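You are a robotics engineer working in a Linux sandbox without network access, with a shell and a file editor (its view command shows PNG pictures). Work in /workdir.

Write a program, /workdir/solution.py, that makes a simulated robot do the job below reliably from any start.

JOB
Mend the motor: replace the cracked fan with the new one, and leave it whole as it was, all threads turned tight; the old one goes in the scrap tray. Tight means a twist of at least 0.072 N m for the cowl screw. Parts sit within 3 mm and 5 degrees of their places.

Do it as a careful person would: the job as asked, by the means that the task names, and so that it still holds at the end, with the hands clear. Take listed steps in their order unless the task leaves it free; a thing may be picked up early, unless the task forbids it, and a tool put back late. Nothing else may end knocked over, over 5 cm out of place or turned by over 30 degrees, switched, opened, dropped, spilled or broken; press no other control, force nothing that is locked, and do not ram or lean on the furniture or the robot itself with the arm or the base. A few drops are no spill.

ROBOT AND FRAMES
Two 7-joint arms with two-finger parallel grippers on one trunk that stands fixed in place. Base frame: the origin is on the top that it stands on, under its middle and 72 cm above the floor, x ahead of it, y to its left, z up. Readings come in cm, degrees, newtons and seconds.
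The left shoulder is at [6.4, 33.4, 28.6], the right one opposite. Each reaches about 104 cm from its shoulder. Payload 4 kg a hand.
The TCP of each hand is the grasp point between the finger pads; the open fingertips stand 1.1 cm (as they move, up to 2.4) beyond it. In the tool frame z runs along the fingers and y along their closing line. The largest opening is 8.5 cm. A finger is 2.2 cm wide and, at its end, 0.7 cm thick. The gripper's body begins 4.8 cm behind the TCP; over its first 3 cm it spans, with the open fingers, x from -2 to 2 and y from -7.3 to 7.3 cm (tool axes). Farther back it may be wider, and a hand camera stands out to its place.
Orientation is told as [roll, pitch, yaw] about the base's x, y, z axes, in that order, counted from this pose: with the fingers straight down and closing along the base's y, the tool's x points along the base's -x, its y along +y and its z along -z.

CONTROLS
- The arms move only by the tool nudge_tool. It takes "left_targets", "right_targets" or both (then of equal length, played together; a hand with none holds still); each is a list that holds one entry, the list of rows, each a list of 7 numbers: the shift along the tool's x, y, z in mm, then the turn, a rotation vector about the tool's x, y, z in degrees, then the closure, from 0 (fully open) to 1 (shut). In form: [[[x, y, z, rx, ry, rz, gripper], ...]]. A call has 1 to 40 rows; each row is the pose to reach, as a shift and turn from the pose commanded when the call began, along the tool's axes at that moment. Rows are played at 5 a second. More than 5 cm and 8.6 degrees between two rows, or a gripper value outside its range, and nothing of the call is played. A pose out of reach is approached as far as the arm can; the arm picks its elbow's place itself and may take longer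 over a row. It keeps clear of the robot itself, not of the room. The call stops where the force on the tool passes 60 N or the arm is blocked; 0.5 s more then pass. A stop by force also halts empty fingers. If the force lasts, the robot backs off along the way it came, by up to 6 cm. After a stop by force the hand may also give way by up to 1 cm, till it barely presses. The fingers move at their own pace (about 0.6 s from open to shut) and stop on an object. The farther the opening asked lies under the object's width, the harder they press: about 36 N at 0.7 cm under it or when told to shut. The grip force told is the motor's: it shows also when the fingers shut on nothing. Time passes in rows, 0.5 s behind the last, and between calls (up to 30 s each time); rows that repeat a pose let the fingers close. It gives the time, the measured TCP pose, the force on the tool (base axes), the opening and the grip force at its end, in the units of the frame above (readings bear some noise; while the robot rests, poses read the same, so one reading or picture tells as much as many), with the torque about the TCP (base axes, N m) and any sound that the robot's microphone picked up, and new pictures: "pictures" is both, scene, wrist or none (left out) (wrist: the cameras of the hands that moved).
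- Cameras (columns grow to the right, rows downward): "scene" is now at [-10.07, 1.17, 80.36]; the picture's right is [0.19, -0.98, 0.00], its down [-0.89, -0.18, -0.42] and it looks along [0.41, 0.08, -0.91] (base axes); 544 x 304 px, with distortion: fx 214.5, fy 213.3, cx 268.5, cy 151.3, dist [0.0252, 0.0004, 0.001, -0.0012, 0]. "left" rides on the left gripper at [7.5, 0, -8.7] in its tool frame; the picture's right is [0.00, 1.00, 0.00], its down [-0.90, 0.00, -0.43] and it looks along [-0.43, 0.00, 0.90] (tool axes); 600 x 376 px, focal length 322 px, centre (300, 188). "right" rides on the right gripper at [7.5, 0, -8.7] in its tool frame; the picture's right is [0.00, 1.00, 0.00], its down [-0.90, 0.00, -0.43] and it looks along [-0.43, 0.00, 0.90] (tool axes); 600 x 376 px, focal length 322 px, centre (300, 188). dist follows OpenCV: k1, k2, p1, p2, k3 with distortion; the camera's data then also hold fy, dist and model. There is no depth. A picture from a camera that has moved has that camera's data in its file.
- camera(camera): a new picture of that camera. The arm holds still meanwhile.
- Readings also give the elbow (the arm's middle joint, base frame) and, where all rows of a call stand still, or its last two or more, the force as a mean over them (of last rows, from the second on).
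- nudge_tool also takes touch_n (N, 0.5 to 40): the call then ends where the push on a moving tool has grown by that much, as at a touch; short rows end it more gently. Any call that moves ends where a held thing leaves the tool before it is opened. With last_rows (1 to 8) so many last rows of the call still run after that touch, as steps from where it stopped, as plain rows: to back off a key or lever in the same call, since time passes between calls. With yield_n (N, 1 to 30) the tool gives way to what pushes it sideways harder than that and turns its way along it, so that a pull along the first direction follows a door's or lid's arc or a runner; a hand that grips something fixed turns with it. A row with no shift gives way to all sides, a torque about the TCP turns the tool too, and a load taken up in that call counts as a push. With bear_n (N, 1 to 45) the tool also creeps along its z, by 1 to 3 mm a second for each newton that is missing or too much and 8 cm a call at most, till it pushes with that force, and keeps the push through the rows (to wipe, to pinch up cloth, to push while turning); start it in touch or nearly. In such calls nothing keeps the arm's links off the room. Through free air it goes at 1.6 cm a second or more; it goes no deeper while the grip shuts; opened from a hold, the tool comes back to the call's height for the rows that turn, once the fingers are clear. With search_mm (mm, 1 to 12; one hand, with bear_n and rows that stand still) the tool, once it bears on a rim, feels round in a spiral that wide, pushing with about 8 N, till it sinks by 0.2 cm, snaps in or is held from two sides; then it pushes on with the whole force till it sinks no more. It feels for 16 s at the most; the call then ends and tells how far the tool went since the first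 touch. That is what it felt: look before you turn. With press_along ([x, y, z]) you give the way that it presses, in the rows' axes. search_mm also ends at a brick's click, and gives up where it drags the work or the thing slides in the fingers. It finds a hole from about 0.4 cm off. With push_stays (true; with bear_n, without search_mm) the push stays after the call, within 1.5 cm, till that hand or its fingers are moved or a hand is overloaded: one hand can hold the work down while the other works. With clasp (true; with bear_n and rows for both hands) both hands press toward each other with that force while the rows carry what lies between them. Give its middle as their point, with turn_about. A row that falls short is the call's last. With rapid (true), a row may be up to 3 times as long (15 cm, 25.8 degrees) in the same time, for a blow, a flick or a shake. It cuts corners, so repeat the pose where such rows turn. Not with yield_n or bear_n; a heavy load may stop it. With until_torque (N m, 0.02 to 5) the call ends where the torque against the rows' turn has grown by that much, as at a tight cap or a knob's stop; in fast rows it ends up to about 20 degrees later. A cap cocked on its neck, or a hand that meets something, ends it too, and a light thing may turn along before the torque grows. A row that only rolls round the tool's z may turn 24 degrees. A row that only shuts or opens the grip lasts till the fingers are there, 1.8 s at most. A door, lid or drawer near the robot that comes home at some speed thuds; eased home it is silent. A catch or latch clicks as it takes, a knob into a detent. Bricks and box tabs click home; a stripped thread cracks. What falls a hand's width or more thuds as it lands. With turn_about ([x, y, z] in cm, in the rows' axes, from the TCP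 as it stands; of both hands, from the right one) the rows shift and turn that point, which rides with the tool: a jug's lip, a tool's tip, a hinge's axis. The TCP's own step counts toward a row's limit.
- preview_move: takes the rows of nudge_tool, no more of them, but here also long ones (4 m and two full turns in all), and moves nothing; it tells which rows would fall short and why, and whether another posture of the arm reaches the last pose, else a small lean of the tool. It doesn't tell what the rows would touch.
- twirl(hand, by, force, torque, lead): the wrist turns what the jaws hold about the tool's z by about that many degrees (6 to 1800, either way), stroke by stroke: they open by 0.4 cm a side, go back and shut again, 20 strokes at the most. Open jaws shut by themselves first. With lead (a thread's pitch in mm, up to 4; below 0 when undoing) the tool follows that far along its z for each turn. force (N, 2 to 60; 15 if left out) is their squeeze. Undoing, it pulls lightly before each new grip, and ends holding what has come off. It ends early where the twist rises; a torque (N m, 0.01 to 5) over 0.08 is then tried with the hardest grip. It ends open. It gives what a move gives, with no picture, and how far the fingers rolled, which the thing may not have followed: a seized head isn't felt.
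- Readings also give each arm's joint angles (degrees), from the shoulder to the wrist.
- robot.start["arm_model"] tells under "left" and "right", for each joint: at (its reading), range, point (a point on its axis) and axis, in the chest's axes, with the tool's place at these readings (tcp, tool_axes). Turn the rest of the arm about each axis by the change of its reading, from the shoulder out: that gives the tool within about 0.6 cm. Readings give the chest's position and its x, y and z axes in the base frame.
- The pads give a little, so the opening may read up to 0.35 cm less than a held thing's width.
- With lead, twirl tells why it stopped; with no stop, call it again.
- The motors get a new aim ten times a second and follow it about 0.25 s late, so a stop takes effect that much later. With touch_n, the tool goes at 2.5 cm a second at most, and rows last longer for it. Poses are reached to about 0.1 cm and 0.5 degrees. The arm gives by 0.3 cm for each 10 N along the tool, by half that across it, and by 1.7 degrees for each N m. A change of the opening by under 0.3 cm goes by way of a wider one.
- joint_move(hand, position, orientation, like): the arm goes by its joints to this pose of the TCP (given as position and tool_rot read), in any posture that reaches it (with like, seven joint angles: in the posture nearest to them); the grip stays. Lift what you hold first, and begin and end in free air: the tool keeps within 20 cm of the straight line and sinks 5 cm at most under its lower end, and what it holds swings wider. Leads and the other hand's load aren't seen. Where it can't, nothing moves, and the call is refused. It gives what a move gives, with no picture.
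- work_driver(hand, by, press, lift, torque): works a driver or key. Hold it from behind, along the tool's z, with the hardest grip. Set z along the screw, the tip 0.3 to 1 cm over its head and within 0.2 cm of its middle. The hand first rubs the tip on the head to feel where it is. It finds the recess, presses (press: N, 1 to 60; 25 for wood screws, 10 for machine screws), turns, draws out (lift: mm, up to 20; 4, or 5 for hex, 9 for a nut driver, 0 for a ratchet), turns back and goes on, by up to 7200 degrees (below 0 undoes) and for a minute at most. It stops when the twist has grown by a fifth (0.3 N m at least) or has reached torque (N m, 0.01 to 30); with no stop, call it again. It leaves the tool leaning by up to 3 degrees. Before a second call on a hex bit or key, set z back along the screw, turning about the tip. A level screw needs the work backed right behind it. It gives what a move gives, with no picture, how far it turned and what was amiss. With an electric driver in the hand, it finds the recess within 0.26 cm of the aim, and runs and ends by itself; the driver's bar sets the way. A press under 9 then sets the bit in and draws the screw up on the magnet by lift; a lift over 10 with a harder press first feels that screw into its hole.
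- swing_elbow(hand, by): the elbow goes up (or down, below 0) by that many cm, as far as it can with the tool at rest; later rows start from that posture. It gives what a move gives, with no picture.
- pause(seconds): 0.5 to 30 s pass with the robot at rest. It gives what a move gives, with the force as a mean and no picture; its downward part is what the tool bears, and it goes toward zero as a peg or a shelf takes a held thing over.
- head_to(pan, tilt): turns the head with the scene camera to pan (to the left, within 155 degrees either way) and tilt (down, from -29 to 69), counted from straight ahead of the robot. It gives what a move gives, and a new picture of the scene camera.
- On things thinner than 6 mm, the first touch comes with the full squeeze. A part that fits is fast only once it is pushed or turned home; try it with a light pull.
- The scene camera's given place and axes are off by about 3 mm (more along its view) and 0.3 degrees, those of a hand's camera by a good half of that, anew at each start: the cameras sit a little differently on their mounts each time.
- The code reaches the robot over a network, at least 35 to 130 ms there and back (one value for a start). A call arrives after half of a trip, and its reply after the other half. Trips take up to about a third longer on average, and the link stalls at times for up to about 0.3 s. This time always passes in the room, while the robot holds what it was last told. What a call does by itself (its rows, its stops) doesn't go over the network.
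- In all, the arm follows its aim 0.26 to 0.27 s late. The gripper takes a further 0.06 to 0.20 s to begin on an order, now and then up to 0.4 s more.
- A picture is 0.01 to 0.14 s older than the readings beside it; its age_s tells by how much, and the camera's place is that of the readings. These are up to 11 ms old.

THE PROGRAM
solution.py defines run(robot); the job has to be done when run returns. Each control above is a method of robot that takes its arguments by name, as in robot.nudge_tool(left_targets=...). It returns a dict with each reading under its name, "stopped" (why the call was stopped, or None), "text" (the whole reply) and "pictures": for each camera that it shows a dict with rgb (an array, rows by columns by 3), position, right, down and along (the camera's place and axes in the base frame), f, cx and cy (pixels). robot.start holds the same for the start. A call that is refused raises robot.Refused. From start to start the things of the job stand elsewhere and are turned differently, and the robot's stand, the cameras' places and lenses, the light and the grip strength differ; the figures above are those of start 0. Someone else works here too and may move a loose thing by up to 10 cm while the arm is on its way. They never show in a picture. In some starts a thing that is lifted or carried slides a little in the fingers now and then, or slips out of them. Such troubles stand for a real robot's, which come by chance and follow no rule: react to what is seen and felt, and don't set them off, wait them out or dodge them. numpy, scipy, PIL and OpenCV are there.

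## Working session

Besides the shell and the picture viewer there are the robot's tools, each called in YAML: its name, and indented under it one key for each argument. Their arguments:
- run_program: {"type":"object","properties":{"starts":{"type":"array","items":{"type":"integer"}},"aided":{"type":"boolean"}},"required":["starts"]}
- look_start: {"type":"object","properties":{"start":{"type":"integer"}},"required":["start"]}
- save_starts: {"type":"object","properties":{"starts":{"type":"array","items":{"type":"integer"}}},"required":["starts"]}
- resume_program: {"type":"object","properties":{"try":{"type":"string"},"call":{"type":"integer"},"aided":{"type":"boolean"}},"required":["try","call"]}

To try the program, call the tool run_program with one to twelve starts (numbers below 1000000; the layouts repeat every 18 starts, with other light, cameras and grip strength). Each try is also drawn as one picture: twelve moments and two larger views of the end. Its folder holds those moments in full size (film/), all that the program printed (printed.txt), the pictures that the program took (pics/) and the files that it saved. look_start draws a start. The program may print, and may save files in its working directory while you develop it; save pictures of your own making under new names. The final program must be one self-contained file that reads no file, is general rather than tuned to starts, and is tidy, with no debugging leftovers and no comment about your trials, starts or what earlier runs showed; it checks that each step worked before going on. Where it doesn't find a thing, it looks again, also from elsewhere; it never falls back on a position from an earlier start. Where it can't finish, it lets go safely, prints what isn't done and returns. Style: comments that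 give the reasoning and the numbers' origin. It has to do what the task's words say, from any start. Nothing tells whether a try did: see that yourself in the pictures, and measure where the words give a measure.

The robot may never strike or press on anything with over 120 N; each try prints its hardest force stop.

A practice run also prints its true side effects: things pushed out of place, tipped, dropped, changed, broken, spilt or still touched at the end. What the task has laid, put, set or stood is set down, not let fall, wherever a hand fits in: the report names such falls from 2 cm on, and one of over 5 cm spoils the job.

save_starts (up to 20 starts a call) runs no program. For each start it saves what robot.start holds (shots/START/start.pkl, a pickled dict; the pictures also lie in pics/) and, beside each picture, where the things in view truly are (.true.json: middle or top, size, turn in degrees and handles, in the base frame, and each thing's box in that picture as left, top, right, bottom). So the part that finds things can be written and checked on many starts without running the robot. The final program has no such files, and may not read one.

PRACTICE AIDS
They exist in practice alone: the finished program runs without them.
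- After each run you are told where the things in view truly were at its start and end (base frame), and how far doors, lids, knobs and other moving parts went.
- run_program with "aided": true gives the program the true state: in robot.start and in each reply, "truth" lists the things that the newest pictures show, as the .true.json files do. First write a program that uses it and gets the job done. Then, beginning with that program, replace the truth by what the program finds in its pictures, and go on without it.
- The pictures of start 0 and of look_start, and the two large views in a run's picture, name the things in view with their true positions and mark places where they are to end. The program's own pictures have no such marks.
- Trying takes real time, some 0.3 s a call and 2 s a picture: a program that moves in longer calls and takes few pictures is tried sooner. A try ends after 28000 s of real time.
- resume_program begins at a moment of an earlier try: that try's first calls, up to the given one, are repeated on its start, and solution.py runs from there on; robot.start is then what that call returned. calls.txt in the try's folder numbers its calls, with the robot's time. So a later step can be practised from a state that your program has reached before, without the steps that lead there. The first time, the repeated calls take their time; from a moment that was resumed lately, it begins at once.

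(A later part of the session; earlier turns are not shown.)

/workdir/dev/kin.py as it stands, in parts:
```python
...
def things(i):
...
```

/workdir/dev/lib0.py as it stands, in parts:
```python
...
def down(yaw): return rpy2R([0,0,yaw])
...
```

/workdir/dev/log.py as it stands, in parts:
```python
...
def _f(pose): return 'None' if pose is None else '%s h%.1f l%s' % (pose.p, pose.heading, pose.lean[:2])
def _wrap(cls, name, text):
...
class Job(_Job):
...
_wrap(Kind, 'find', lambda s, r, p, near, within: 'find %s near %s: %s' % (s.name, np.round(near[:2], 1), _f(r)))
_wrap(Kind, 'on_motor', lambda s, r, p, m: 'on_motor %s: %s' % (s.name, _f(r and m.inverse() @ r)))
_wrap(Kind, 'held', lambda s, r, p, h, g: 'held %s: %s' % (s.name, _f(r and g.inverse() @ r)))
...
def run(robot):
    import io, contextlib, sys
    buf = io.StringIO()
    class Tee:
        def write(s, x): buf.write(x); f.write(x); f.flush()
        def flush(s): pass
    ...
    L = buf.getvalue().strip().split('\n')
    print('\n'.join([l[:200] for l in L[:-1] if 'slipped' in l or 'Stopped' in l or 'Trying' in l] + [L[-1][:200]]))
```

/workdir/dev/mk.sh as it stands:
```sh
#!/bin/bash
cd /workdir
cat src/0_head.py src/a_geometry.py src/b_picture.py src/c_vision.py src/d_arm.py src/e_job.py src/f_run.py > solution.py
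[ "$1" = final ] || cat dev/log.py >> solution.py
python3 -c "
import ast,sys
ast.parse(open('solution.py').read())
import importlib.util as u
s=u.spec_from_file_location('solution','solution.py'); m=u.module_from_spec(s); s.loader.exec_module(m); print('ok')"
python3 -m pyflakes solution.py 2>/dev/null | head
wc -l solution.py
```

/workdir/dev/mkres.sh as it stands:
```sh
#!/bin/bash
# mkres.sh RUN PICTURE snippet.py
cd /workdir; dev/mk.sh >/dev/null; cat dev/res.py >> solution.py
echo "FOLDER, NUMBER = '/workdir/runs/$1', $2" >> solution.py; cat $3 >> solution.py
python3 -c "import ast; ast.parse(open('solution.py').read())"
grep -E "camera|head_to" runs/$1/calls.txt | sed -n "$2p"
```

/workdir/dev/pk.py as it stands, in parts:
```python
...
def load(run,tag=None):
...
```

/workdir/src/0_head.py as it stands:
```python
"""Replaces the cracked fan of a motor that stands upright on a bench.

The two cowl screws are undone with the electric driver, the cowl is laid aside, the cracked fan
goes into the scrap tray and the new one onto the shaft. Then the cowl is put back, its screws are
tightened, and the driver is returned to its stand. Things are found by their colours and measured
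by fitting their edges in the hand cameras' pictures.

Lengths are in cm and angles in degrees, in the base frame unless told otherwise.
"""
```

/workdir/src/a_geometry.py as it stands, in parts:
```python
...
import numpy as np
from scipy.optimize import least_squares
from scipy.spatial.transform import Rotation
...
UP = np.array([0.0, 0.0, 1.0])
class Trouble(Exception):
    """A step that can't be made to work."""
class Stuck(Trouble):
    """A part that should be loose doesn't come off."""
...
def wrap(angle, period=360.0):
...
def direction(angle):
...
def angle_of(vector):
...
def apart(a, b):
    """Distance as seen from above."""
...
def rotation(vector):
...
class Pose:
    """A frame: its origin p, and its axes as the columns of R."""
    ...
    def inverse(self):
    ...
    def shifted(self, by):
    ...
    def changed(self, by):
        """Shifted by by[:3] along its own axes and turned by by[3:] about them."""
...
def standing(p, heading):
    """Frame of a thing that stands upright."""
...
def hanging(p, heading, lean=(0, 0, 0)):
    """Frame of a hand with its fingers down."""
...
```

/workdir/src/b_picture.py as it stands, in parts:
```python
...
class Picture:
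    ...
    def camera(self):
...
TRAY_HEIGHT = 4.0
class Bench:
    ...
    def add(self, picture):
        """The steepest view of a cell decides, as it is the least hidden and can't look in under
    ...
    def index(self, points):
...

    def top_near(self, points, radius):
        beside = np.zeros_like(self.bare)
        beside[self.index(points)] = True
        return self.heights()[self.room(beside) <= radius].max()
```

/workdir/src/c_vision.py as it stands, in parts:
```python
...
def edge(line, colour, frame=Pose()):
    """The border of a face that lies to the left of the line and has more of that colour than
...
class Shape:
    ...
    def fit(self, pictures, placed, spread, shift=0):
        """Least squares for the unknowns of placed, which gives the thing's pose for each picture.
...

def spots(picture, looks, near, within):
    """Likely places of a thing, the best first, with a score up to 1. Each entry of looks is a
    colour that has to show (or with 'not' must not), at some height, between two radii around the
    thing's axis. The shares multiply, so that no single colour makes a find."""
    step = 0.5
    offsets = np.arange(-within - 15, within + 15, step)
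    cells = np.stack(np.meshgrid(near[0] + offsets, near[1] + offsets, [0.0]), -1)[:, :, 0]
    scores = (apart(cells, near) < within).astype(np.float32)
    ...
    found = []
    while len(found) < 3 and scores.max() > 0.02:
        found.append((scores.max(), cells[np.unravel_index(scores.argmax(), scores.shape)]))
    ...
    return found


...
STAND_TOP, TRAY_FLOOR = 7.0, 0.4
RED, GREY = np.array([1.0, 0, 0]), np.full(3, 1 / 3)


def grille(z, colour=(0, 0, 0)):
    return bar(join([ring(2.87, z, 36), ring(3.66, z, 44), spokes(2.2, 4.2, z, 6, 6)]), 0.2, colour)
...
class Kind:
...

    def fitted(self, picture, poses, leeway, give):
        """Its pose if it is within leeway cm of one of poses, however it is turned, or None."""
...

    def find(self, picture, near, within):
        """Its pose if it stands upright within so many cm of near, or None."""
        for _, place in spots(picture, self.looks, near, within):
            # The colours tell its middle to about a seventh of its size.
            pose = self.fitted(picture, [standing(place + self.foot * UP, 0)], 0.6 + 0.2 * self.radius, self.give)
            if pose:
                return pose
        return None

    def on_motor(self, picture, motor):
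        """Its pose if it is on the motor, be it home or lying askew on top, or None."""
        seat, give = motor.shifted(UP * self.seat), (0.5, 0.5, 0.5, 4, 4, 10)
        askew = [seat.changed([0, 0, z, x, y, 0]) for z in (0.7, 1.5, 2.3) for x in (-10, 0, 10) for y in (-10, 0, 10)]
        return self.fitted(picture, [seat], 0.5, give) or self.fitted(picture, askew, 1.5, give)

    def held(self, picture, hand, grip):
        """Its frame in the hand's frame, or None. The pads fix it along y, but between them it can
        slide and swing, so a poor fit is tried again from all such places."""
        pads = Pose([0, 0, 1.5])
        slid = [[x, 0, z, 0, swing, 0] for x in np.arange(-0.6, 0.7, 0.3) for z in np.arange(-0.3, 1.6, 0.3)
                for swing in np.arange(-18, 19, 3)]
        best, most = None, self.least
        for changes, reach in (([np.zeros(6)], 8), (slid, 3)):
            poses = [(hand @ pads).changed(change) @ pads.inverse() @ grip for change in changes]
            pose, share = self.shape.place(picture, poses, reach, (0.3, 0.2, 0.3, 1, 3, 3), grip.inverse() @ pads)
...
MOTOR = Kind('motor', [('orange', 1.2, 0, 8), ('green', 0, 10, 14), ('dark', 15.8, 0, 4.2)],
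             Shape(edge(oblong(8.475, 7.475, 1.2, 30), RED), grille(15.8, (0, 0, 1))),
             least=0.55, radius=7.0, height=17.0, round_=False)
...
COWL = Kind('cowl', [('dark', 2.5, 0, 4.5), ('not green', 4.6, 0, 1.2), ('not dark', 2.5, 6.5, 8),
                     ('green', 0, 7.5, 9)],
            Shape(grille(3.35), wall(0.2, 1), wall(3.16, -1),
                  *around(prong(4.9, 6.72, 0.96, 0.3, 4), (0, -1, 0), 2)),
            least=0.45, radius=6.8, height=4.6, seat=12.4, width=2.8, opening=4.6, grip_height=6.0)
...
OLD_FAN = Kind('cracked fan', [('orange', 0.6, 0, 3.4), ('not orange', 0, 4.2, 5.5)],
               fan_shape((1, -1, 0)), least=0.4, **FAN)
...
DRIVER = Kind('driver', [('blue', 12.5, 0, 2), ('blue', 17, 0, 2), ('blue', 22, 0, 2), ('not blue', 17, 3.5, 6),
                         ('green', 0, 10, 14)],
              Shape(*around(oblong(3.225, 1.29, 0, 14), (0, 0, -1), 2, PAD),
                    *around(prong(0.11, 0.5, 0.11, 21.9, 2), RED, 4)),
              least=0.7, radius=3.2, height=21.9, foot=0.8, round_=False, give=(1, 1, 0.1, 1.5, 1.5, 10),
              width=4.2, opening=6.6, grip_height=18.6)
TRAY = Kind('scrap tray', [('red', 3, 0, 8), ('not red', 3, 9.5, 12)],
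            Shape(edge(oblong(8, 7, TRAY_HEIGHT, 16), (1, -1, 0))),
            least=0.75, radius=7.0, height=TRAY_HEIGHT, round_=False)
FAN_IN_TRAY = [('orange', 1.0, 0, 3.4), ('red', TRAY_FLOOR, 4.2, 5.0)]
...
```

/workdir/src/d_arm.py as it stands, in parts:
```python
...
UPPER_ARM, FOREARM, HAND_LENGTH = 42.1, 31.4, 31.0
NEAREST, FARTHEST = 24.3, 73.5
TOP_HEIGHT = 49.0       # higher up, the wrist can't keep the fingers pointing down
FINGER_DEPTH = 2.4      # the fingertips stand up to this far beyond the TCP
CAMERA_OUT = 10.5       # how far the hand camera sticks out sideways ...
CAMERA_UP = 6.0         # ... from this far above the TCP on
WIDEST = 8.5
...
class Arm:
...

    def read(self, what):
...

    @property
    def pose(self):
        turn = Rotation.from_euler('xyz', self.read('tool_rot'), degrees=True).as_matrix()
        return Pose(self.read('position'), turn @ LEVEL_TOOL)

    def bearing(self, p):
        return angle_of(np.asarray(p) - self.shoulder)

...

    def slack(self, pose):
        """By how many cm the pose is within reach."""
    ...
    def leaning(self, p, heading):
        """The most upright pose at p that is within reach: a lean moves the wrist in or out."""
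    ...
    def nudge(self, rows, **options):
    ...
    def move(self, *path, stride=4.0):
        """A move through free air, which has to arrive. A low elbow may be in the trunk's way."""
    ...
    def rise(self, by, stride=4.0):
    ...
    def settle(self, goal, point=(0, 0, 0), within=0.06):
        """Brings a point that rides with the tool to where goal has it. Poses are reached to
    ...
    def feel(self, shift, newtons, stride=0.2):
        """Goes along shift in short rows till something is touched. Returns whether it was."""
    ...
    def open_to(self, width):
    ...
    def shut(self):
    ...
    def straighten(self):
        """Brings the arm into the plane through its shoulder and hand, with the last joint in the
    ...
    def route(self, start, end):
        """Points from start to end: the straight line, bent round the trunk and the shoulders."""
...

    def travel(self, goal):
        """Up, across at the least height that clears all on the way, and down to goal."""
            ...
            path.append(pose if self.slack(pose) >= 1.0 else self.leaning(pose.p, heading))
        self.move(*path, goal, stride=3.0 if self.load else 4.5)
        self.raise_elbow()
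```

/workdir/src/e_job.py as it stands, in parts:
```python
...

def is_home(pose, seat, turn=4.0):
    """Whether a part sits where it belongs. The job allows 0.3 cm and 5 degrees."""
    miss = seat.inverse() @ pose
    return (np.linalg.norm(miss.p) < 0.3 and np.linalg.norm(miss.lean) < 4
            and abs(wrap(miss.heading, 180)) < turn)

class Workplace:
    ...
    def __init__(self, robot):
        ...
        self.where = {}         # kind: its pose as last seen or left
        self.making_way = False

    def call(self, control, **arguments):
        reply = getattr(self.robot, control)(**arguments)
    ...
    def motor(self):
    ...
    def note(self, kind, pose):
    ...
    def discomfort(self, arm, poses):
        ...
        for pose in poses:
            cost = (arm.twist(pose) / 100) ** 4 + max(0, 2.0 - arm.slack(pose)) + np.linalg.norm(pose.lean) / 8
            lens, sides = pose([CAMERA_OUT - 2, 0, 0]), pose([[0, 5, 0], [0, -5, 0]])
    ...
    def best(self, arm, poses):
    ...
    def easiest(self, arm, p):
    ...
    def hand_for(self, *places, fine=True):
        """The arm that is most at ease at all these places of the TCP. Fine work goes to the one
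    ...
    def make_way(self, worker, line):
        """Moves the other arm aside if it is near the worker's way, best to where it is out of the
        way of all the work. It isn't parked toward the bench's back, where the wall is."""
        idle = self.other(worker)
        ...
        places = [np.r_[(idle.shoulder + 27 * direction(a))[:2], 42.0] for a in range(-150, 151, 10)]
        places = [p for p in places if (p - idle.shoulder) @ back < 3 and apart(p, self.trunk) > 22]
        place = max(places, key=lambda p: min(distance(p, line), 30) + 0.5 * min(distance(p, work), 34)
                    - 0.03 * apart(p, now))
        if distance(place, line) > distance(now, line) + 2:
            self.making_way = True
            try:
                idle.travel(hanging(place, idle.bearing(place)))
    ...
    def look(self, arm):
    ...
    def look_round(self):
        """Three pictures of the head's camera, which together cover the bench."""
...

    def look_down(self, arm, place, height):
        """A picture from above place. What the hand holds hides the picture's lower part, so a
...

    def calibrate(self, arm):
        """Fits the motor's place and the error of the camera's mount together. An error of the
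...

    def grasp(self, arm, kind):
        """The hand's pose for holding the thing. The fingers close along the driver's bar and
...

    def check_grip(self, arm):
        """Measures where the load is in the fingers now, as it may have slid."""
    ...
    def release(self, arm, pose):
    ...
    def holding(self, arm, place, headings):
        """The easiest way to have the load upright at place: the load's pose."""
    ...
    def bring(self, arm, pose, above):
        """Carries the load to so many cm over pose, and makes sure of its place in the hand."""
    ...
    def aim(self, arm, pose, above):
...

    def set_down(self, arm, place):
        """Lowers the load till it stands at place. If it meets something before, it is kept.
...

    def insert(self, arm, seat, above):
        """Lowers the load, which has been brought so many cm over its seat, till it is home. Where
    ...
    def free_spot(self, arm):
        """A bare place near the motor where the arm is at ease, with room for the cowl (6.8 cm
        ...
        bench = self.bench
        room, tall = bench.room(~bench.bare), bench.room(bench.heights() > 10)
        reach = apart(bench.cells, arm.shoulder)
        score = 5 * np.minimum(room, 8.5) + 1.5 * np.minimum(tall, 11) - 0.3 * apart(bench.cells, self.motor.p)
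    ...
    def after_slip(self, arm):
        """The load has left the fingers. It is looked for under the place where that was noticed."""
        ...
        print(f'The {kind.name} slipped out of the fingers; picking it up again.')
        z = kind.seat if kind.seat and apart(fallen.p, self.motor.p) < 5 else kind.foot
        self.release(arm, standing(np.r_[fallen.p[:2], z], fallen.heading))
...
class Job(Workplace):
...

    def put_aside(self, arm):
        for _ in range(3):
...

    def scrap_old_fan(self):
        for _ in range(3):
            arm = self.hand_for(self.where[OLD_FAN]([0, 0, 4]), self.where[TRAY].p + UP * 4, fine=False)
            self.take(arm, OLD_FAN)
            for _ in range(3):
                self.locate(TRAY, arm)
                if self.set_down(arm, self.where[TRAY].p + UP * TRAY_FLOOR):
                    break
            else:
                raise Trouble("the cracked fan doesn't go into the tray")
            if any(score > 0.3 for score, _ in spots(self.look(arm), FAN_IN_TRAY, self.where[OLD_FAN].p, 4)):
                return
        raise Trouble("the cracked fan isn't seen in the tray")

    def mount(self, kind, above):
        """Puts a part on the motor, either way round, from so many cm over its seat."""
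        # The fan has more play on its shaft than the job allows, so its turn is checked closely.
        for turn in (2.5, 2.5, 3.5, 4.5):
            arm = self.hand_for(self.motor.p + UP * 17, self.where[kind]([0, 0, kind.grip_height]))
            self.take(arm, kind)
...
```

```bash
cd /workdir; cp -r src dev/src_v1; python3 - <<'E'
def sub(p, old, new):
    s=open(p).read(); assert s.count(old)==1,(p,old,s.count(old)); open(p,'w').write(s.replace(old,new))
def between(p,a,b,new):
    s=open(p).read(); i=s.index(a); j=s.index(b,i); open(p,'w').write(s[:i]+new+s[j:])

p='src/a_geometry.py'
sub(p,'''    @property
    def heading(self):''','''    @property
    def tilt(self):
        return np.linalg.norm(self.lean)

    @property
    def heading(self):''')

p='src/b_picture.py'
between(p,"    def top_near(self","        return self.heights()[self.room(beside) <= radius].max()\n",'''    def tops(self, points, radius):
        """For each point, how high things stand within radius of it."""
        heights = self.heights()
        return np.array([heights[apart(self.cells, p) <= radius].max(initial=0) for p in points])
@@''')
sub(p,"@@        return self.heights()[self.room(beside) <= radius].max()\n","")

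p='src/c_vision.py'
sub(p,'''def spots(picture, looks, near, within):
    """Likely places of a thing, the best first, with a score up to 1. Each entry of looks is a
    colour that has to show (or with 'not' must not), at some height, between two radii around the
    thing's axis. The shares multiply, so that no single colour makes a find."""
    step = 0.5
    offsets = np.arange(-within - 15, within + 15, step)
    cells = np.stack(np.meshgrid(near[0] + offsets, near[1] + offsets, [0.0]), -1)[:, :, 0]''','''def spots(picture, looks, near, within, lift=0.0):
    """Likely places of a thing that stands lift above the bench, the best first, with a score up
    to 1. Each entry of looks is a colour that has to show (or with 'not' must not), at some height,
    between two radii around the thing's axis. The shares multiply, so no colour alone makes a find."""
    step = 0.5
    offsets = np.arange(-within - 15, within + 15, step)
    cells = np.stack(np.meshgrid(near[0] + offsets, near[1] + offsets, [lift]), -1)[:, :, 0]''')
sub(p,"scores.max() > 0.02:","scores.max() > 0.08:")
between(p,"    def fitted(self, picture, poses, leeway, give):","    def find(self, picture",'''    def best_fit(self, picture, poses, leeway, give):
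        """The pose that fits best within leeway cm of one of poses, however it is turned, and the
        share of the marks that agree."""
        distance = np.linalg.norm(poses[0]([0, 0, self.height]) - picture.camera.p)
        # A round thing's middle shows at any turn. The turn comes next, and is chosen once more
        # when all else fits, as only a few marks tell one blade or spoke from the next.
        for step, reach in ((180 if self.round else 6, np.ceil(leeway * picture.focal[0] / distance)),
                            (4, 2), (12 if self.round else 90, 0)):
            turned = [pose.changed([0, 0, 0, 0, 0, a]) for pose in poses for a in range(0, 180, step)]
            pose, share = self.shape.place(picture, turned, reach, give, Pose(UP * self.grip_height))
            poses = [pose]
        return pose, share

    def fitted(self, picture, poses, leeway, give):
        pose, share = self.best_fit(picture, poses, leeway, give)
        return pose if share >= self.least else None

''')
sub(p,'''        for _, place in spots(picture, self.looks, near, within):
            # The colours tell its middle to about a seventh of its size.
            pose = self.fitted(picture, [standing(place + self.foot * UP, 0)], 0.6 + 0.2 * self.radius, self.give)
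            if pose:
                return pose
        return None
''','''        for _, place in spots(picture, self.looks, near, within):
            # The colours tell its middle to about a seventh of its size.
            pose = self.fitted(picture, [standing(place + self.foot * UP, 0)], 0.6 + 0.2 * self.radius, self.give)
            if pose:
                return pose
        return None

    def fallen(self, picture, near, within):
        """Its pose if it lies within so many cm of near, on or against whatever is there, or None.
        A picture has no depth, so all heights up to the motor's are tried, with all leans."""
        middle, fits = UP * self.looks[0][1], []
        for lift in (0.4, 1.5, 2.7, 4.0, 5.5, 7.0, 10.0, 13.0, 15.0):
            # A steep part stands on the bench with its rim, which tells how high its middle is.
            tilts = [tilt for tilt in range(0, 76, 15) if tilt <= 30 or abs(3.6 * np.sin(np.radians(tilt)) - lift) < 1]
            leans = [tilt * direction(a) for tilt in tilts for a in np.linspace(0, 360, 1 + tilt // 4, False)]
            for score, place in spots(picture, self.looks[:2], near, within, lift)[:2]:
                if score > 0.4:
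                    poses = [Pose(place + middle, rotation(lean)) @ Pose(-middle) for lean in leans]
                    fits.append(self.best_fit(picture, poses, 0.9, FREE))
        pose, share = max(fits, key=lambda fit: fit[1], default=(None, 0))
        return pose if share >= FALLEN_LEAST else None
''')
sub(p,"RED, GREY = np.array([1.0, 0, 0]), np.full(3, 1 / 3)\n",'''RED, GREY = np.array([1.0, 0, 0]), np.full(3, 1 / 3)
FREE = (1, 1, 1, 10, 10, 10)        # how far a fit may shift and turn a thing that can lie anyhow
FALLEN_LEAST = 0.4                  # seen aslant, a part hides up to half of its own marks
''')
sub(p,"            least=0.75, radius=7.0, height=TRAY_HEIGHT, round_=False)","            least=0.55, radius=7.0, height=TRAY_HEIGHT, round_=False, give=(1, 1, 0.3, 0, 0, 10))")

p='src/d_arm.py'
between(p,"    def travel(self, goal):","        self.move(*path, goal",'''    def clearance(self, points):
        """The least height of the TCP over each point that leaves 2 cm under the hand (7.3 cm to
        each side), its camera and its load, and keeps the wrist far enough from the shoulder."""
        tops = self.job.bench.tops
        least = np.maximum(tops(points, 8.0) + FINGER_DEPTH, tops(points, CAMERA_OUT + 1.5) - CAMERA_UP)
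        if self.load:
            least = np.maximum(least, tops(points, self.load.radius + 1.5) + self.grip.p[2] + 0.6)
        wrist = self.shoulder[2] + np.sqrt(np.maximum(NEAREST ** 2 - apart(points, self.shoulder) ** 2, 0))
        return np.minimum(np.maximum(least, wrist - HAND_LENGTH) + 2.0, TOP_HEIGHT)

    def travel(self, goal):
        """Up, across at a height that clears all on the way, and down to goal."""
        self.job.make_way(self, self.route(self.pose.p, goal.p))
        joints = np.abs(self.read('joint angles'))
        # Joints 3 and 7 end at 175 degrees. A load is swung about only where it has to be.
        if joints[2] > (110 if self.load else 60) or max(joints[6], abs(self.twist(self.pose))) > 150:
            self.straighten()
        now = self.pose
        line = self.route(now.p, goal.p)
        least = maximum_filter1d(self.clearance(line), 3)
        heights = np.linspace(max(now.p[2], least.max()), max(goal.p[2], least.max()), len(line))
        if self.load:
            # A load goes up late and comes down early, so that it wouldn't have far to fall.
            before, ahead = np.maximum.accumulate(least), np.maximum.accumulate(least[::-1])[::-1]
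            heights = np.maximum(np.minimum(before, ahead), min(now.p[2], goal.p[2]))
        path = [now.shifted(UP * max(heights[0] - now.p[2], 0))]
        for share, p, z in zip(np.linspace(0, 1, len(line)), line, heights):
            heading = self.bearing(p) + np.interp(share, [0, 1], [self.twist(now), self.twist(goal)])
            pose = hanging([p[0], p[1], z], heading, now.lean + share * (goal.lean - now.lean))
            path.append(pose if self.slack(pose) >= 1.0 else self.leaning(pose.p, heading))
''')
sub('src/0_head.py',"from scipy.optimize","from scipy.ndimage import maximum_filter1d\nfrom scipy.optimize")

p='src/e_job.py'
sub(p,"np.linalg.norm(miss.p) < 0.3 and np.linalg.norm(miss.lean) < 4\n            and abs(wrap(miss.heading, 180)) < turn)","np.linalg.norm(miss.p) < 0.3 and miss.tilt < 4 and abs(wrap(miss.heading, 180)) < turn")
sub(p,"    return (np.linalg.norm(miss.p) < 0.3","    return np.linalg.norm(miss.p) < 0.3")
sub(p,"+ np.linalg.norm(pose.lean) / 8","+ pose.tilt / 8")
sub(p,"def is_home(",'''STEEP = 25.0    # the hand leans with a part up to this; beyond, it would need too much room


def is_home(''')
sub(p,"        self.making_way = False\n\n    def call","        self.dropped = set()    # the kinds that lie as they fell\n        self.making_way = False\n\n    def call")
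sub(p,'''        way of all the work. It isn't parked toward the bench's back, where the wall is."""''','''        way of all the work. The wall is at the bench's back, so the hand isn't parked that way, nor
        does it pass close by its shoulder, which would swing the elbow out."""''')
sub(p,'''        places = [p for p in places if (p - idle.shoulder) @ back < 3 and apart(p, self.trunk) > 22]
        place = max(places, key=lambda p: min(distance(p, line), 30) + 0.5 * min(distance(p, work), 34)
                    - 0.03 * apart(p, now))
''','''        places = [p for p in places if (p - idle.shoulder) @ back < 3 and apart(p, self.trunk) > 22
                  and abs(idle.bearing(p) - idle.bearing(now)) < 125
                  and apart(np.linspace(now, p, 20), self.trunk).min() > min(19, apart(now, self.trunk) - 1)]
        place = max(places, default=now, key=lambda p: min(distance(p, line), 30) + 0.5 * min(distance(p, work), 34)
                    - 0.03 * apart(p, now))
''')
between(p,"    def look_down(self","    def calibrate(self",'''    def look_down(self, arm, place, height, twist=None):
        """A picture from above place, with the hand turned as is easiest or by about twist. What
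        the hand holds hides the picture's lower part, so a laden hand stands back by 4 cm."""
        p = np.r_[place[:2], max(height, arm.clearance([place])[0])]
        turns = np.arange(0, 360, 15) if twist is None else twist + np.arange(-30, 31, 15)
        pose = self.best(arm, [arm.leaning(p, arm.bearing(p) + turn) for turn in turns])
        if arm.load:
            pose = arm.leaning(pose([-4, 0, 0]), pose.heading)
        arm.travel(pose)
        return self.look(arm)

    def within_reach(self, arm, p):
        return arm.slack(arm.leaning(p, 0)) >= 1.0 and apart(p, arm.shoulder) > 12 and apart(p, self.trunk) > 10

    def outlooks(self, arms, last):
        """Pictures to search in, from ever more places: the newest ones, a hand's from high over
        where the thing was last, turned three ways, the head's, and a hand's from round about."""
        def from_above(place, twist=None):
            able = [arm for arm in arms if self.within_reach(arm, place + 40 * UP)]
            return [self.look_down(min(able, key=lambda arm: apart(place, arm.shoulder)), place, 40.0, twist)] if able else []
        yield self.pictures[-3:]
        for twist in (0, 110, -110):
            yield from_above(last, twist)
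        yield self.look_round()
        places = self.bench.cells[::20, ::20][self.bench.room(~self.bench.bare)[::20, ::20] > 3]
        for place in sorted(places, key=lambda p: apart(p, last))[:5]:
            yield from_above(place)

    def locate(self, kind, arm=None):
        """Looks closely at the likeliest places till the thing is found. A part that has fallen
        may turn its back on the camera, so that is looked at from three sides."""
        arms, tried = [arm] if arm else self.arms, []
        height = max(kind.height + 20, 28 if kind is TRAY or kind in self.dropped else 0)
        last = (self.where.get(kind) or self.where.get(MOTOR) or self.arms[0].pose).p * [1, 1, 0]
        looks = kind.looks[:2] if kind in self.dropped else kind.looks

        def guesses():
            if kind in self.where:
                yield last
            for pictures in self.outlooks(arms, last):
                found = [spot for picture in pictures for spot in spots(picture, looks, last, 35 if tried else 90)]
                found = [p for _, p in sorted(found, key=lambda spot: -spot[0])
                         if any(self.within_reach(hand, p + height * UP) for hand in arms)]
                yield from [p for p in found if all(apart(p, q) > 5 for q in tried)][:1]
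        for place in guesses():
            tried.append(place)
            hand = arm or self.hand_for(np.r_[place[:2], kind.height], fine=False)
            for twist in (0, 110, -110) if kind in self.dropped else (None,):
                pose = self.sight(kind, self.look_down(hand, place, height, twist), place, 14)
                if pose:
                    return self.note(kind, pose)
        raise Trouble(f'the {kind.name} is nowhere to be seen')

    def sight(self, kind, picture, near, within):
        """The thing's pose if the picture shows it near there, on the motor or off it."""
        if kind.seat and apart(near, self.motor.p) < 5:
            pose, seat = kind.on_motor(picture, self.motor), self.motor.shifted(UP * kind.seat)
            if pose:
                # The seat is known better than one picture can tell it.
                return standing(seat.p, pose.heading) if is_home(pose, seat, 10) else pose
        return (kind.fallen if kind in self.dropped else kind.find)(picture, near, within)

''')
between(p,"    def grasp(self, arm, kind):","    def check_grip(self",'''    def grasps(self, arm, kind):
        """The hand's poses for holding the thing. The fingers close along the driver's bar and
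        along the cowl's ears, so that the camera sees a pad, or both screws."""
        thing = self.where[kind]
        p = thing([0, 0, kind.grip_height])
        if thing.tilt > STEEP:
            # An upright hand takes the hub or knob with a corner of its pads (2.2 cm wide).
            out = angle_of(thing.R[:, 2])
            p = thing([0, 0, kind.grip_height - FINGER_DEPTH]) + UP * FINGER_DEPTH + 1.1 * direction(out)
            return [arm.leaning(p, out + turn) for turn in (0, 180)]
        headings = thing.heading + np.array({COWL: (90, 270), DRIVER: (0, 180)}.get(kind, range(0, 360, 18)))
        poses = [hanging(p, heading, thing.lean) for heading in headings]
        return poses if arm.slack(poses[0]) >= 1.0 else [arm.leaning(p, heading) for heading in headings]

    def approach(self, arm, kind):
        """Goes to 5 cm over the thing until a picture from there shows it just as expected, as
        it may have been moved meanwhile. Returns the pose for holding it."""
        above = UP * (max(kind.height - kind.grip_height, 0) + 5.0)
        for _ in range(6):
            planned = self.best(arm, self.grasps(arm, kind))
            arm.closure = 1 - kind.opening / WIDEST
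            arm.travel(planned.shifted(above))
            expected, picture = self.where[kind], self.look(arm)
            if kind in self.dropped:
                # It was measured just now, and from here it may show only its edge.
                seen = kind.fitted(picture, [expected], 0.8, FREE) or expected
            else:
                seen = self.sight(kind, picture, expected.p, 8)
            if not seen:
                self.locate(kind, arm)
                continue
            self.note(kind, seen)
            grasp = min(self.grasps(arm, kind), key=lambda pose: abs(wrap(pose.heading - planned.heading)))
            if apart(grasp.p, planned.p) < 1.0 and abs(wrap(grasp.heading - planned.heading)) < 10:
                arm.settle(grasp.shifted(above), within=0.1)
                return grasp
        raise Trouble(f"the {kind.name} doesn't stay where it is seen")

    def grip(self, arm, kind):
        for _ in range(4):
            grasp = self.approach(arm, kind)
            touched = arm.feel(grasp.p - arm.pose.p, 8.0, 0.5)
            # A touch at the very end only means that the thing lies a little higher than measured.
            if np.linalg.norm(grasp.p - arm.pose.p) < 0.8:
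                arm.settle(arm.pose.shifted(UP * 0.3) if touched else grasp)
                if abs(arm.shut() - kind.width) < 0.4:
                    arm.load, arm.grip = kind, arm.pose.inverse() @ self.where[kind]
                    return
            arm.open_to(kind.opening + 1.0)
            arm.rise(6.0, 2.0)
            self.locate(kind, arm)
        raise Trouble(f"the {kind.name} can't be gripped")

    def take(self, arm, kind):
        """Grips the thing and lifts it clear of what it stood on or in. Returns a picture of it."""
        for _ in range(3):
            self.grip(arm, kind)
            thing, grasp = self.where[kind], arm.pose
            # Nothing here weighs over 3 N, so 12 N mean that it is still fastened.
            if arm.feel(thing.R[:, 2] * 2.0, 12.0, 0.4):
                arm.move(grasp, stride=0.3)
                self.release(arm, thing)
                raise Stuck(f"the {kind.name} doesn't come off")
            del self.bench.things[kind.name]
            self.dropped.discard(kind)
            arm.move(arm.pose.shifted(thing.R[:, 2] * 8.0 if kind is DRIVER else UP * 3.0), stride=2.0)
            picture = self.check_grip(arm)
            if thing.tilt <= STEEP:
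                return picture
            self.put_aside(arm)     # there it lies flat and can be taken properly
        raise Trouble(f"the {kind.name} doesn't lie flat")

''')
between(p,"    def set_down(self","    def insert(self",'''    def over(self, arm, place, above):
        """Brings the load to so many cm over place. Returns the pose in which it will touch down
        there, and a picture. It is upright, unless the hand would have to lean too far for that,
        or has to lean at the end of its reach; then it lands on its rim."""
        hand = self.holding(arm, place, range(0, 360, 15)) @ arm.grip.inverse()
        if hand.tilt > STEEP or arm.slack(hand) < 1.0:
            hand = self.easiest(arm, place + UP * arm.load.grip_height)
        pose = hand @ arm.grip
        pose = Pose(place + UP * arm.load.radius * np.sin(np.radians(pose.tilt)), pose.R)
        return pose, self.bring(arm, pose, above)

    def set_down(self, arm, pose, above):
        """Lowers the load, which has been brought so many cm over pose, till it stands there. If
        it meets something before, it is kept. Returns whether it was set down."""
        self.aim(arm, pose, above)
        if not arm.feel(-UP * (above - 1.0), 4.0, 0.5):
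            arm.feel(-UP * 2.0, 4.0)
        reached = arm.pose @ arm.grip
        if reached.p[2] > pose.p[2] + 0.8:
            arm.rise(above, 2.0)
            return False
        self.release(arm, standing(reached.p * [1, 1, 0], reached.heading))
        return True

    def put_aside(self, arm):
        for _ in range(3):
            spot = self.free_spot(arm)
            if self.set_down(arm, self.over(arm, spot, 2.5)[0], 2.5):
                return
            self.bench.bare[apart(self.bench.cells, spot) < 5] = False
        raise Trouble('there is no free place on the bench')

''')
sub(p,'''        room, tall = bench.room(~bench.bare), bench.room(bench.heights() > 10)
''','''        heights = bench.heights()
        room, tall = bench.room(~bench.bare | (heights > 0)), bench.room(heights > 10)
''')
between(p,"        z = kind.seat if kind.seat and apart(fallen.p","\n\n# -----",'''        self.release(arm, standing(fallen.p * [1, 1, 0], fallen.heading))
        self.dropped.add(kind)
        self.locate(kind, arm)
''')
s=open(p).read(); i=s.rindex("    def put_aside(self, arm):"); j=s.index("    def mount(self")
s=s[:i]+'''    def scrap_old_fan(self):
        above = TRAY_HEIGHT + 1.5
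        for _ in range(3):
            arm = self.hand_for(self.where[OLD_FAN]([0, 0, 4]), self.where[TRAY].p + UP * 4, fine=False)
            self.take(arm, OLD_FAN)
            for _ in range(3):
                pose, picture = self.over(arm, self.where[TRAY].p * [1, 1, 0] + UP * TRAY_FLOOR, above)
                # The tray may have been moved meanwhile. Its walls leave the fan 2.4 cm of play.
                _, share = TRAY.shape.place(picture, [self.where[TRAY]], 12, TRAY.give)
                if share > 0.4 and self.set_down(arm, pose, above):
                    break
                self.locate(TRAY, arm)
            else:
                raise Trouble("the cracked fan doesn't go into the tray")
            if any(score > 0.3 for score, _ in spots(self.look(arm), FAN_IN_TRAY, self.where[OLD_FAN].p, 4)):
                return
        raise Trouble("the cracked fan isn't seen in the tray")

'''+s[j:]
open(p,'w').write(s)

p='dev/log.py'
sub(p,"_wrap(Kind, 'on_motor'","_wrap(Kind, 'fallen', lambda s, r, p, near, within: 'fallen %s near %s: %s' % (s.name, np.round(near[:2], 1), _f(r)))\n_wrap(Shape, 'place', lambda s, r, p, poses, reach, *a: 'tray check %.2f' % r[1] if s is TRAY.shape and reach == 12 and len(poses) == 1 else None)\n_wrap(Kind, 'on_motor'")
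E
dev/mk.sh; grep -n "top_near" src/*
```

```text
ok
1437 solution.pyTraceback (most recent call last):
  File "<stdin>", line 122, in <module>
  File "<stdin>", line 2, in sub
AssertionError: ('src/0_head.py', 'from scipy.optimize', 0)
```

```bash
cd /workdir; d=$(ls -td /tmp/bash_jobs.$UID/*/ | sed -n 2p); ls -la $d; head -14 src/a_geometry.py
```

```text
total 108
drwxr-xr-x  9 agent agent  4096 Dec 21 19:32 .
drwxr-xr-x 22 root  root   4096 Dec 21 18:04 ..
drwxr-xr-x  3 agent agent  4096 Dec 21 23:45 dev
drwxr-xr-x  2 agent agent  4096 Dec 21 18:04 pics
drwxr-xr-x 90 agent agent  4096 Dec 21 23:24 runs
drwxr-xr-x 40 agent agent  4096 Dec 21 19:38 shots
-rw-r--r--  1 agent agent 72612 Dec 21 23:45 solution.py
drwxr-xr-x  2 agent agent  4096 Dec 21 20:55 src
drwxr-xr-x  3 agent agent  4096 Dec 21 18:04 start0
drwxr-xr-x  2 agent agent  4096 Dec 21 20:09 v
import cv2
import numpy as np
from scipy.optimize import least_squares
from scipy.spatial.transform import Rotation

# ------------------------------------------------------------------------------------ geometry

UP = np.array([0.0, 0.0, 1.0])


class Trouble(Exception):
    """A step that can't be made to work."""
```

```bash
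cd /workdir; cat > dev/ed.py <<'E'
def sub(p, old, new):
    s=open(p).read(); assert s.count(old)==1,(p,old,s.count(old)); open(p,'w').write(s.replace(old,new))
def between(p,a,b,new):
    s=open(p).read(); i=s.index(a); j=s.index(b,i); open(p,'w').write(s[:i]+new+s[j:])
A,B,C,D,E,F=('/workdir/src/%s.py'%n for n in ('a_geometry','b_picture','c_vision','d_arm','e_job','f_run'))
E
cat > dev/p.py <<'EOF'
from ed import *
sub(A,"from scipy.optimize","from scipy.ndimage import maximum_filter1d\nfrom scipy.optimize")
p=E
sub(p,"    return (np.linalg.norm(miss.p) < 0.3 and np.linalg.norm(miss.lean) < 4\n            and abs(wrap(miss.heading, 180)) < turn)","    return np.linalg.norm(miss.p) < 0.3 and miss.tilt < 4 and abs(wrap(miss.heading, 180)) < turn")
sub(p,"+ np.linalg.norm(pose.lean) / 8","+ pose.tilt / 8")
sub(p,"def is_home(",'''STEEP = 25.0    # the hand leans with a part up to this; beyond, it would need too much room


def is_home(''')
sub(p,"        self.making_way = False\n\n    def call","        self.dropped = set()    # the kinds that lie as they fell\n        self.making_way = False\n\n    def call")
sub(p,'''        way of all the work. It isn't parked toward the bench's back, where the wall is."""''','''        way of all the work. The wall is at the bench's back, so the hand isn't parked that way, nor
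        does it pass close by its shoulder, which would swing the elbow out."""''')
sub(p,'''        places = [p for p in places if (p - idle.shoulder) @ back < 3 and apart(p, self.trunk) > 22]
        place = max(places, key=lambda p: min(distance(p, line), 30) + 0.5 * min(distance(p, work), 34)
                    - 0.03 * apart(p, now))
''','''        places = [p for p in places if (p - idle.shoulder) @ back < 3 and apart(p, self.trunk) > 22
                  and abs(idle.bearing(p) - idle.bearing(now)) < 125
                  and apart(np.linspace(now, p, 20), self.trunk).min() > min(19, apart(now, self.trunk) - 1)]
        place = max(places, default=now, key=lambda p: min(distance(p, line), 30) + 0.5 * min(distance(p, work), 34)
                    - 0.03 * apart(p, now))
''')
between(p,"    def look_down(self","    def calibrate(self",'''    def look_down(self, arm, place, height, twist=None):
        """A picture from above place, with the hand turned as is easiest or by about twist. What
        the hand holds hides the picture's lower part, so a laden hand stands back by 4 cm."""
        p = np.r_[place[:2], max(height, arm.clearance([place])[0])]
        turns = np.arange(0, 360, 15) if twist is None else twist + np.arange(-30, 31, 15)
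        pose = self.best(arm, [arm.leaning(p, arm.bearing(p) + turn) for turn in turns])
        if arm.load:
            pose = arm.leaning(pose([-4, 0, 0]), pose.heading)
        arm.travel(pose)
        return self.look(arm)

    def within_reach(self, arm, p):
        return arm.slack(arm.leaning(p, 0)) >= 1.0 and apart(p, arm.shoulder) > 12 and apart(p, self.trunk) > 10

    def outlooks(self, arms, last):
        """Pictures to search in, from ever more places: the newest ones, a hand's from high over
        where the thing was last, turned three ways, the head's, and a hand's from round about."""
        def from_above(place, twist=None):
            able = [arm for arm in arms if self.within_reach(arm, place + 40 * UP)]
            able.sort(key=lambda arm: apart(place, arm.shoulder))
            return [self.look_down(arm, place, 40.0, twist) for arm in able[:1]]
        yield self.pictures[-3:]
        for twist in (0, 110, -110):
            yield from_above(last, twist)
        yield self.look_round()
        places = self.bench.cells[::20, ::20][self.bench.room(~self.bench.bare)[::20, ::20] > 3]
        for place in sorted(places, key=lambda p: apart(p, last))[:5]:
            yield from_above(place)

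    def locate(self, kind, arm=None):
        """Looks closely at the likeliest places till the thing is found. A part that has fallen
        may turn its back on the camera, so that is looked at from three sides."""
        arms, tried = [arm] if arm else self.arms, []
        height = max(kind.height + 20, 28 if kind is TRAY or kind in self.dropped else 0)
        last = (self.where.get(kind) or self.where.get(MOTOR) or self.arms[0].pose).p * [1, 1, 0]
        looks = kind.looks[:2] if kind in self.dropped else kind.looks
        within = 35 if kind in self.where else 90

        def guesses():
            if kind in self.where:
                yield last
            for pictures in self.outlooks(arms, last):
                found = [spot for picture in pictures for spot in spots(picture, looks, last, within)]
                found = [p for _, p in sorted(found, key=lambda spot: -spot[0])
                         if any(self.within_reach(hand, p + height * UP) for hand in arms)]
                yield from [p for p in found if all(apart(p, q) > 5 for q in tried)][:1]
        for place in guesses():
            tried.append(place)
            hand = arm or self.hand_for(np.r_[place[:2], kind.height], fine=False)
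            for twist in (0, 110, -110) if kind in self.dropped else (None,):
                pose = self.sight(kind, self.look_down(hand, place, height, twist), place, 14)
                if pose:
                    return self.note(kind, pose)
        raise Trouble(f'the {kind.name} is nowhere to be seen')

    def sight(self, kind, picture, near, within):
        """The thing's pose if the picture shows it near there, on the motor or off it."""
        if kind.seat and apart(near, self.motor.p) < 5:
            pose, seat = kind.on_motor(picture, self.motor), self.motor.shifted(UP * kind.seat)
            if pose:
                # The seat is known better than one picture can tell it.
                return standing(seat.p, pose.heading) if is_home(pose, seat, 10) else pose
        return (kind.fallen if kind in self.dropped else kind.find)(picture, near, within)

''')
between(p,"    def grasp(self, arm, kind):","    def check_grip(self",'''    def grasps(self, arm, kind):
        """The hand's poses for holding the thing. The fingers close along the driver's bar and
        along the cowl's ears, so that the camera sees a pad, or both screws."""
        thing = self.where[kind]
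        p = thing([0, 0, kind.grip_height])
        if thing.tilt > STEEP:
            # An upright hand takes the hub or knob with a corner of its pads (2.2 cm wide).
            out = angle_of(thing.R[:, 2])
            p = thing([0, 0, kind.grip_height - FINGER_DEPTH]) + UP * FINGER_DEPTH + 1.1 * direction(out)
            return [arm.leaning(p, out + turn) for turn in (0, 180)]
        headings = thing.heading + np.array({COWL: (90, 270), DRIVER: (0, 180)}.get(kind, range(0, 360, 18)))
        poses = [hanging(p, heading, thing.lean) for heading in headings]
        return poses if arm.slack(poses[0]) >= 1.0 else [arm.leaning(p, heading) for heading in headings]

    def approach(self, arm, kind):
        """Goes to 5 cm over the thing until a picture from there shows it just as expected, as
        it may have been moved meanwhile. Returns the pose for holding it."""
        above = UP * (max(kind.height - kind.grip_height, 0) + 5.0)
        for _ in range(6):
            planned = self.best(arm, self.grasps(arm, kind))
            arm.closure = 1 - kind.opening / WIDEST
            arm.travel(planned.shifted(above))
            expected, picture = self.where[kind], self.look(arm)
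            if kind in self.dropped:
                # It was measured just now, and from here it may show only its edge.
                seen = kind.fitted(picture, [expected], 0.8, FREE) or expected
            else:
                seen = self.sight(kind, picture, expected.p, 8)
            if not seen:
                self.locate(kind, arm)
                continue
            self.note(kind, seen)
            grasp = min(self.grasps(arm, kind), key=lambda pose: abs(wrap(pose.heading - planned.heading)))
            if apart(grasp.p, planned.p) < 1.0 and abs(wrap(grasp.heading - planned.heading)) < 10:
                arm.settle(grasp.shifted(above), within=0.1)
                return grasp
        raise Trouble(f"the {kind.name} doesn't stay where it is seen")

    def grip(self, arm, kind):
        for _ in range(4):
            grasp = self.approach(arm, kind)
            touched = arm.feel(grasp.p - arm.pose.p, 8.0, 0.5)
            # A touch at the very end only means that the thing lies a little higher than measured.
            if np.linalg.norm(grasp.p - arm.pose.p) < 0.8:
                arm.settle(arm.pose.shifted(UP * 0.3) if touched else grasp)
                if abs(arm.shut() - kind.width) < 0.4:
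                    arm.load, arm.grip = kind, arm.pose.inverse() @ self.where[kind]
                    return
            arm.open_to(kind.opening + 1.0)
            arm.rise(6.0, 2.0)
            self.locate(kind, arm)
        raise Trouble(f"the {kind.name} can't be gripped")

    def take(self, arm, kind):
        """Grips the thing and lifts it clear of what it stood on or in. Returns a picture of it."""
        for _ in range(3):
            self.grip(arm, kind)
            thing, grasp = self.where[kind], arm.pose
            # Nothing here weighs over 3 N, so 12 N mean that it is still fastened.
            if arm.feel(thing.R[:, 2] * 2.0, 12.0, 0.4):
                arm.move(grasp, stride=0.3)
                self.release(arm, thing)
                raise Stuck(f"the {kind.name} doesn't come off")
            del self.bench.things[kind.name]
            self.dropped.discard(kind)
            arm.move(arm.pose.shifted(thing.R[:, 2] * 8.0 if kind is DRIVER else UP * 3.0), stride=2.0)
            picture = self.check_grip(arm)
            if thing.tilt <= STEEP:
                return picture
            self.put_aside(arm)     # there it lies flat and can be taken properly
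        raise Trouble(f"the {kind.name} doesn't lie flat")

''')
between(p,"    def set_down(self","    def insert(self",'''    def over(self, arm, place, above):
        """Brings the load to so many cm over place. Returns the pose in which it will touch down
        there, and a picture. It is upright, unless the hand would have to lean too far for that,
        or has to lean at the end of its reach; then it lands on its rim."""
        hand = self.holding(arm, place, range(0, 360, 15)) @ arm.grip.inverse()
        if hand.tilt > STEEP or arm.slack(hand) < 1.0:
            hand = self.easiest(arm, place + UP * arm.load.grip_height)
        pose = hand @ arm.grip
        pose = Pose(place + UP * arm.load.radius * np.sin(np.radians(pose.tilt)), pose.R)
        return pose, self.bring(arm, pose, above)

    def set_down(self, arm, pose, above):
        """Lowers the load, which has been brought so many cm over pose, till it stands there. If
        it meets something before, it is kept. Returns whether it was set down."""
        self.aim(arm, pose, above)
        if not arm.feel(-UP * (above - 1.0), 4.0, 0.5):
            arm.feel(-UP * 2.0, 4.0)
        reached = arm.pose @ arm.grip
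        if reached.p[2] > pose.p[2] + 0.8:
            arm.rise(above, 2.0)
            return False
        self.release(arm, standing(reached.p * [1, 1, 0], reached.heading))
        return True

    def put_aside(self, arm):
        for _ in range(3):
            spot = self.free_spot(arm)
            if self.set_down(arm, self.over(arm, spot, 2.5)[0], 2.5):
                return
            self.bench.bare[apart(self.bench.cells, spot) < 5] = False
        raise Trouble('there is no free place on the bench')

''')
sub(p,'''        room, tall = bench.room(~bench.bare), bench.room(bench.heights() > 10)
''','''        heights = bench.heights()
        room, tall = bench.room(~bench.bare | (heights > 0)), bench.room(heights > 10)
''')
between(p,"        z = kind.seat if kind.seat and apart(fallen.p","\n\n# -----",'''        self.release(arm, standing(fallen.p * [1, 1, 0], fallen.heading))
        self.dropped.add(kind)
        self.locate(kind, arm)
''')
s=open(p).read(); i=s.rindex("    def put_aside(self, arm):"); j=s.index("    def mount(self")
s=s[:i]+'''    def scrap_old_fan(self):
        above = TRAY_HEIGHT + 1.5
        for _ in range(3):
            arm = self.hand_for(self.where[OLD_FAN]([0, 0, 4]), self.where[TRAY].p + UP * 4, fine=False)
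            self.take(arm, OLD_FAN)
            for _ in range(3):
                pose, picture = self.over(arm, self.where[TRAY].p * [1, 1, 0] + UP * TRAY_FLOOR, above)
                # The tray may have been moved meanwhile. Its walls leave the fan 2.4 cm of play.
                _, share = TRAY.shape.place(picture, [self.where[TRAY]], 12, TRAY.give)
                if share > 0.4 and self.set_down(arm, pose, above):
                    break
                self.locate(TRAY, arm)
            else:
                raise Trouble("the cracked fan doesn't go into the tray")
            if any(score > 0.3 for score, _ in spots(self.look(arm), FAN_IN_TRAY, self.where[OLD_FAN].p, 4)):
                return
        raise Trouble("the cracked fan isn't seen in the tray")

'''+s[j:]
open(p,'w').write(s)

p='/workdir/dev/log.py'
sub(p,"_wrap(Kind, 'on_motor'","_wrap(Kind, 'fallen', lambda s, r, p, near, within: 'fallen %s near %s: %s' % (s.name, np.round(near[:2], 1), _f(r)))\n_wrap(Shape, 'place', lambda s, r, p, poses, reach, *a: 'tray check %.2f' % r[1] if s is TRAY.shape and reach == 12 and len(poses) == 1 else None)\n_wrap(Kind, 'on_motor'")
EOF
python3 dev/p.py; dev/mk.sh; grep -n "top_near" src/*; sed -n '/== scrap/,/== fit/p' runs/027_start33/log.txt | cut -c1-150
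```

```text
ok
1479 solution.py
== scrap_old_fan
 21 179s l approach<take<scrap_old_fan [26.1 44.6 21.5] q [-10  -4  19 129   2  55   1]
    on_motor cracked fan: [ 0.04  0.01 12.99] h-0.1 l[-0.    0.36]
    shut 2.40
 22 188s l check_grip<take<scrap_old_fan [26.2 44.6 21.5] q [-10  -4  19 129   2  55   1]
    held cracked fan: [0.09 0.01 0.11] h-0.1 l[ 0.47 -0.78]
 23 192s l look_down<locate<scrap_old_fan [54.  54.5 28.3] q [-14  31  19  70 -10  81   2]
    find scrap tray near [57.7 56.4]: [57.76 56.5   0.  ] h16.0 l[0. 0.]
 24 196s l check_grip<bring<set_down<scrap_old_fan [57.7 56.6  9.6] q [-16  47  16  76 -14  60   8]
    held cracked fan: [ 0.08 -0.03  0.22] h-0.1 l[0.54 0.7 ]
    stop: stopped in row 8 (left hand): the force on the tool changed by as much as was asked; the c [57.62 56.44  4.22] [-0.3  0.8  0.1]
 25 208s l scrap_old_fan [57.6 56.5 10.3] q [-17  46  16  77 -14  59   8]
== fit_new_fan
```

```bash
cd /workdir; cat > dev/s3.py <<'E'
def tr(job, kind):
    t = job.T.get({'cowl': 'fan cowl'}.get(kind.name, kind.name)); w = job.where[kind]
    print('  TRUE', t and t['centre'], 'tilt', t and t.get('tilt'), '| est', w([0, 0, kind.height / 2]).round(1), 'tilt %.0f' % w.tilt)
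def drop_at(job, arm, p):
    kind = arm.load
    hand = job.easiest(arm, p + UP * kind.grip_height); arm.travel(hand)
    print('DROP from', arm.pose(arm.grip.p).round(1))
    arm.closure = 1 - (kind.width + 0.8) / WIDEST; arm.load = None; arm.nudge([np.zeros(6)] * 4); arm.load = kind
    job.after_slip(arm); tr(job, kind)
    job.take(arm, kind); print('TAKEN')
def series(job, arm, sites):
    for p in sites:
        try: drop_at(job, arm, p)
        except Exception as e:
            print('FAILED', repr(e)); print('TRUE', job.T.get('cracked fan')); return
def snippet(job, arm):
    tray, m = job.where[TRAY], job.motor
    series(job, arm, [tray([9.5, 0, 6.5]), tray([0, -8.5, 6.5]), tray([6, 2, 6.5]), m([0, 0, 3]) - 11 * m.R[:, 0] * np.sign(m.R[0, 0]) * -1, m([7.5, 3, 19]), m([0, 4, 19]), m([0, -5, 19])])
E
sed -i "s/if 'slipped' in l or 'Stopped' in l or 'Trying' in l\]/if any(w in l for w in ('slipped out of the fingers;', 'Stopped', 'Trying', 'DROP', 'TRUE', 'FAILED', 'TAKEN'))]/" dev/log.py; dev/mkres.sh 027_start33 22 dev/s3.py
```

```text
95 188.6 s camera
```

resume_program:
  try: "027_start33"
  call: 95
  aided: true

```text
start 33: the program ran to its end; ended at 854 s after 217 calls; force stops 0; side effects: ret fan old on the floor; ret fan old was dropped, not set down; picture: runs/028_start33/film.png
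truly, at the start (base frame, cm): new fan middle [34.1, 58.6, 1.1], turned 75.0 degrees; fan cowl middle [26.2, 44.5, 14.7], turned -135.0 degrees; cowl screw middle [30.3, 48.6, 12.5], turned -135.0 degrees; cracked fan middle [26.2, 44.5, 14.0], turned -135.0 degrees; scrap tray top [57.7, 56.5, 0.4], turned 106.0 degrees; leaflet middle [39.8, 12.7, 13.3], turned -140.0 degrees; electric cross screwdriver middle [12.1, 20.4, 15.9], turned -135.0 degrees; scrap tray middle [57.7, 56.5, 2.0], turned -164.0 degrees
truly, at the end (base frame, cm): new fan middle [34.1, 58.6, 1.1], turned 75.0 degrees; fan cowl middle [70.8, 56.6, 4.2], turned -100.0 degrees; scrap tray top [57.7, 56.6, 0.4], turned 106.0 degrees; electric cross screwdriver middle [12.0, 20.1, 15.9], turned -135.0 degrees; leaflet middle [39.8, 12.7, 13.3], turned -140.0 degrees; way bar (green end pushed in: it drives in; red: o middle [12.4, 19.9, 10.8], slid to -0.5 (shut -0.5, open 0.5)
truly, parts that move: way bar (green end pushed in: it drives in; red: o slides from -5 (shut) to 5 (open) mm: -5 at the start, -5 to -5 on the way, -5 at the end; electric cross screwdriver shaft turns from 0 (shut) to 360 (open) degrees: 8935.3 at the start, 8935.3 to 8935.3 on the way, 8935.3 at the end
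DROP from [66.9 58.9  6.7]
The cracked fan slipped out of the fingers; picking it up again.
  TRUE [26.2, 44.5, 14.0] tilt 0 | est [26.3 44.6 14.4] tilt 0
TAKEN
DROP from [60.3 48.2  6.4]
The cracked fan slipped out of the fingers; picking it up again.
  TRUE [60.2, 48.3, 3.3] tilt 43 | est [60.2 48.3  3.6] tilt 44
TAKEN
DROP from [63.4 60.   6.4]
The cracked fan slipped out of the fingers; picking it up again.
  TRUE [59.7, 58.1, 1.5] tilt 0 | est [59.7 57.9  1.1] tilt 1
TAKEN
DROP from [33.9 52.6  3.1]
The cracked fan slipped out of the fingers; picking it up again.
  TRUE [34.0, 52.6, 2.1] tilt 0 | est [33.9 52.5  2.2] tilt 1
TAKEN
DROP from [29.4 51.8 18.9]
The cracked fan slipped out of the fingers; picking it up again.
  TRUE [39.4, 50.0, 1.1] tilt 0 | est [39.4 49.9  1.2] tilt 1
TAKEN
DROP from [23.4 47.3 19. ]
The cracked fan slipped out of the fingers; picking it up again.
  TRUE [-71.3, -5.6, -70.9] tilt 180 | est [35.  47.4  5.1] tilt 75
FAILED Trouble('the cracked fan is nowhere to be seen')
TRUE {'name': 'cracked fan', 'centre': [-71.3, -5.6, -70.9], 'size': [7.2, 7.2, 2.2], 'yaw': 19.0, 'tilt': 180, 'foot_top_z': [-72.0, -69.8]}
```

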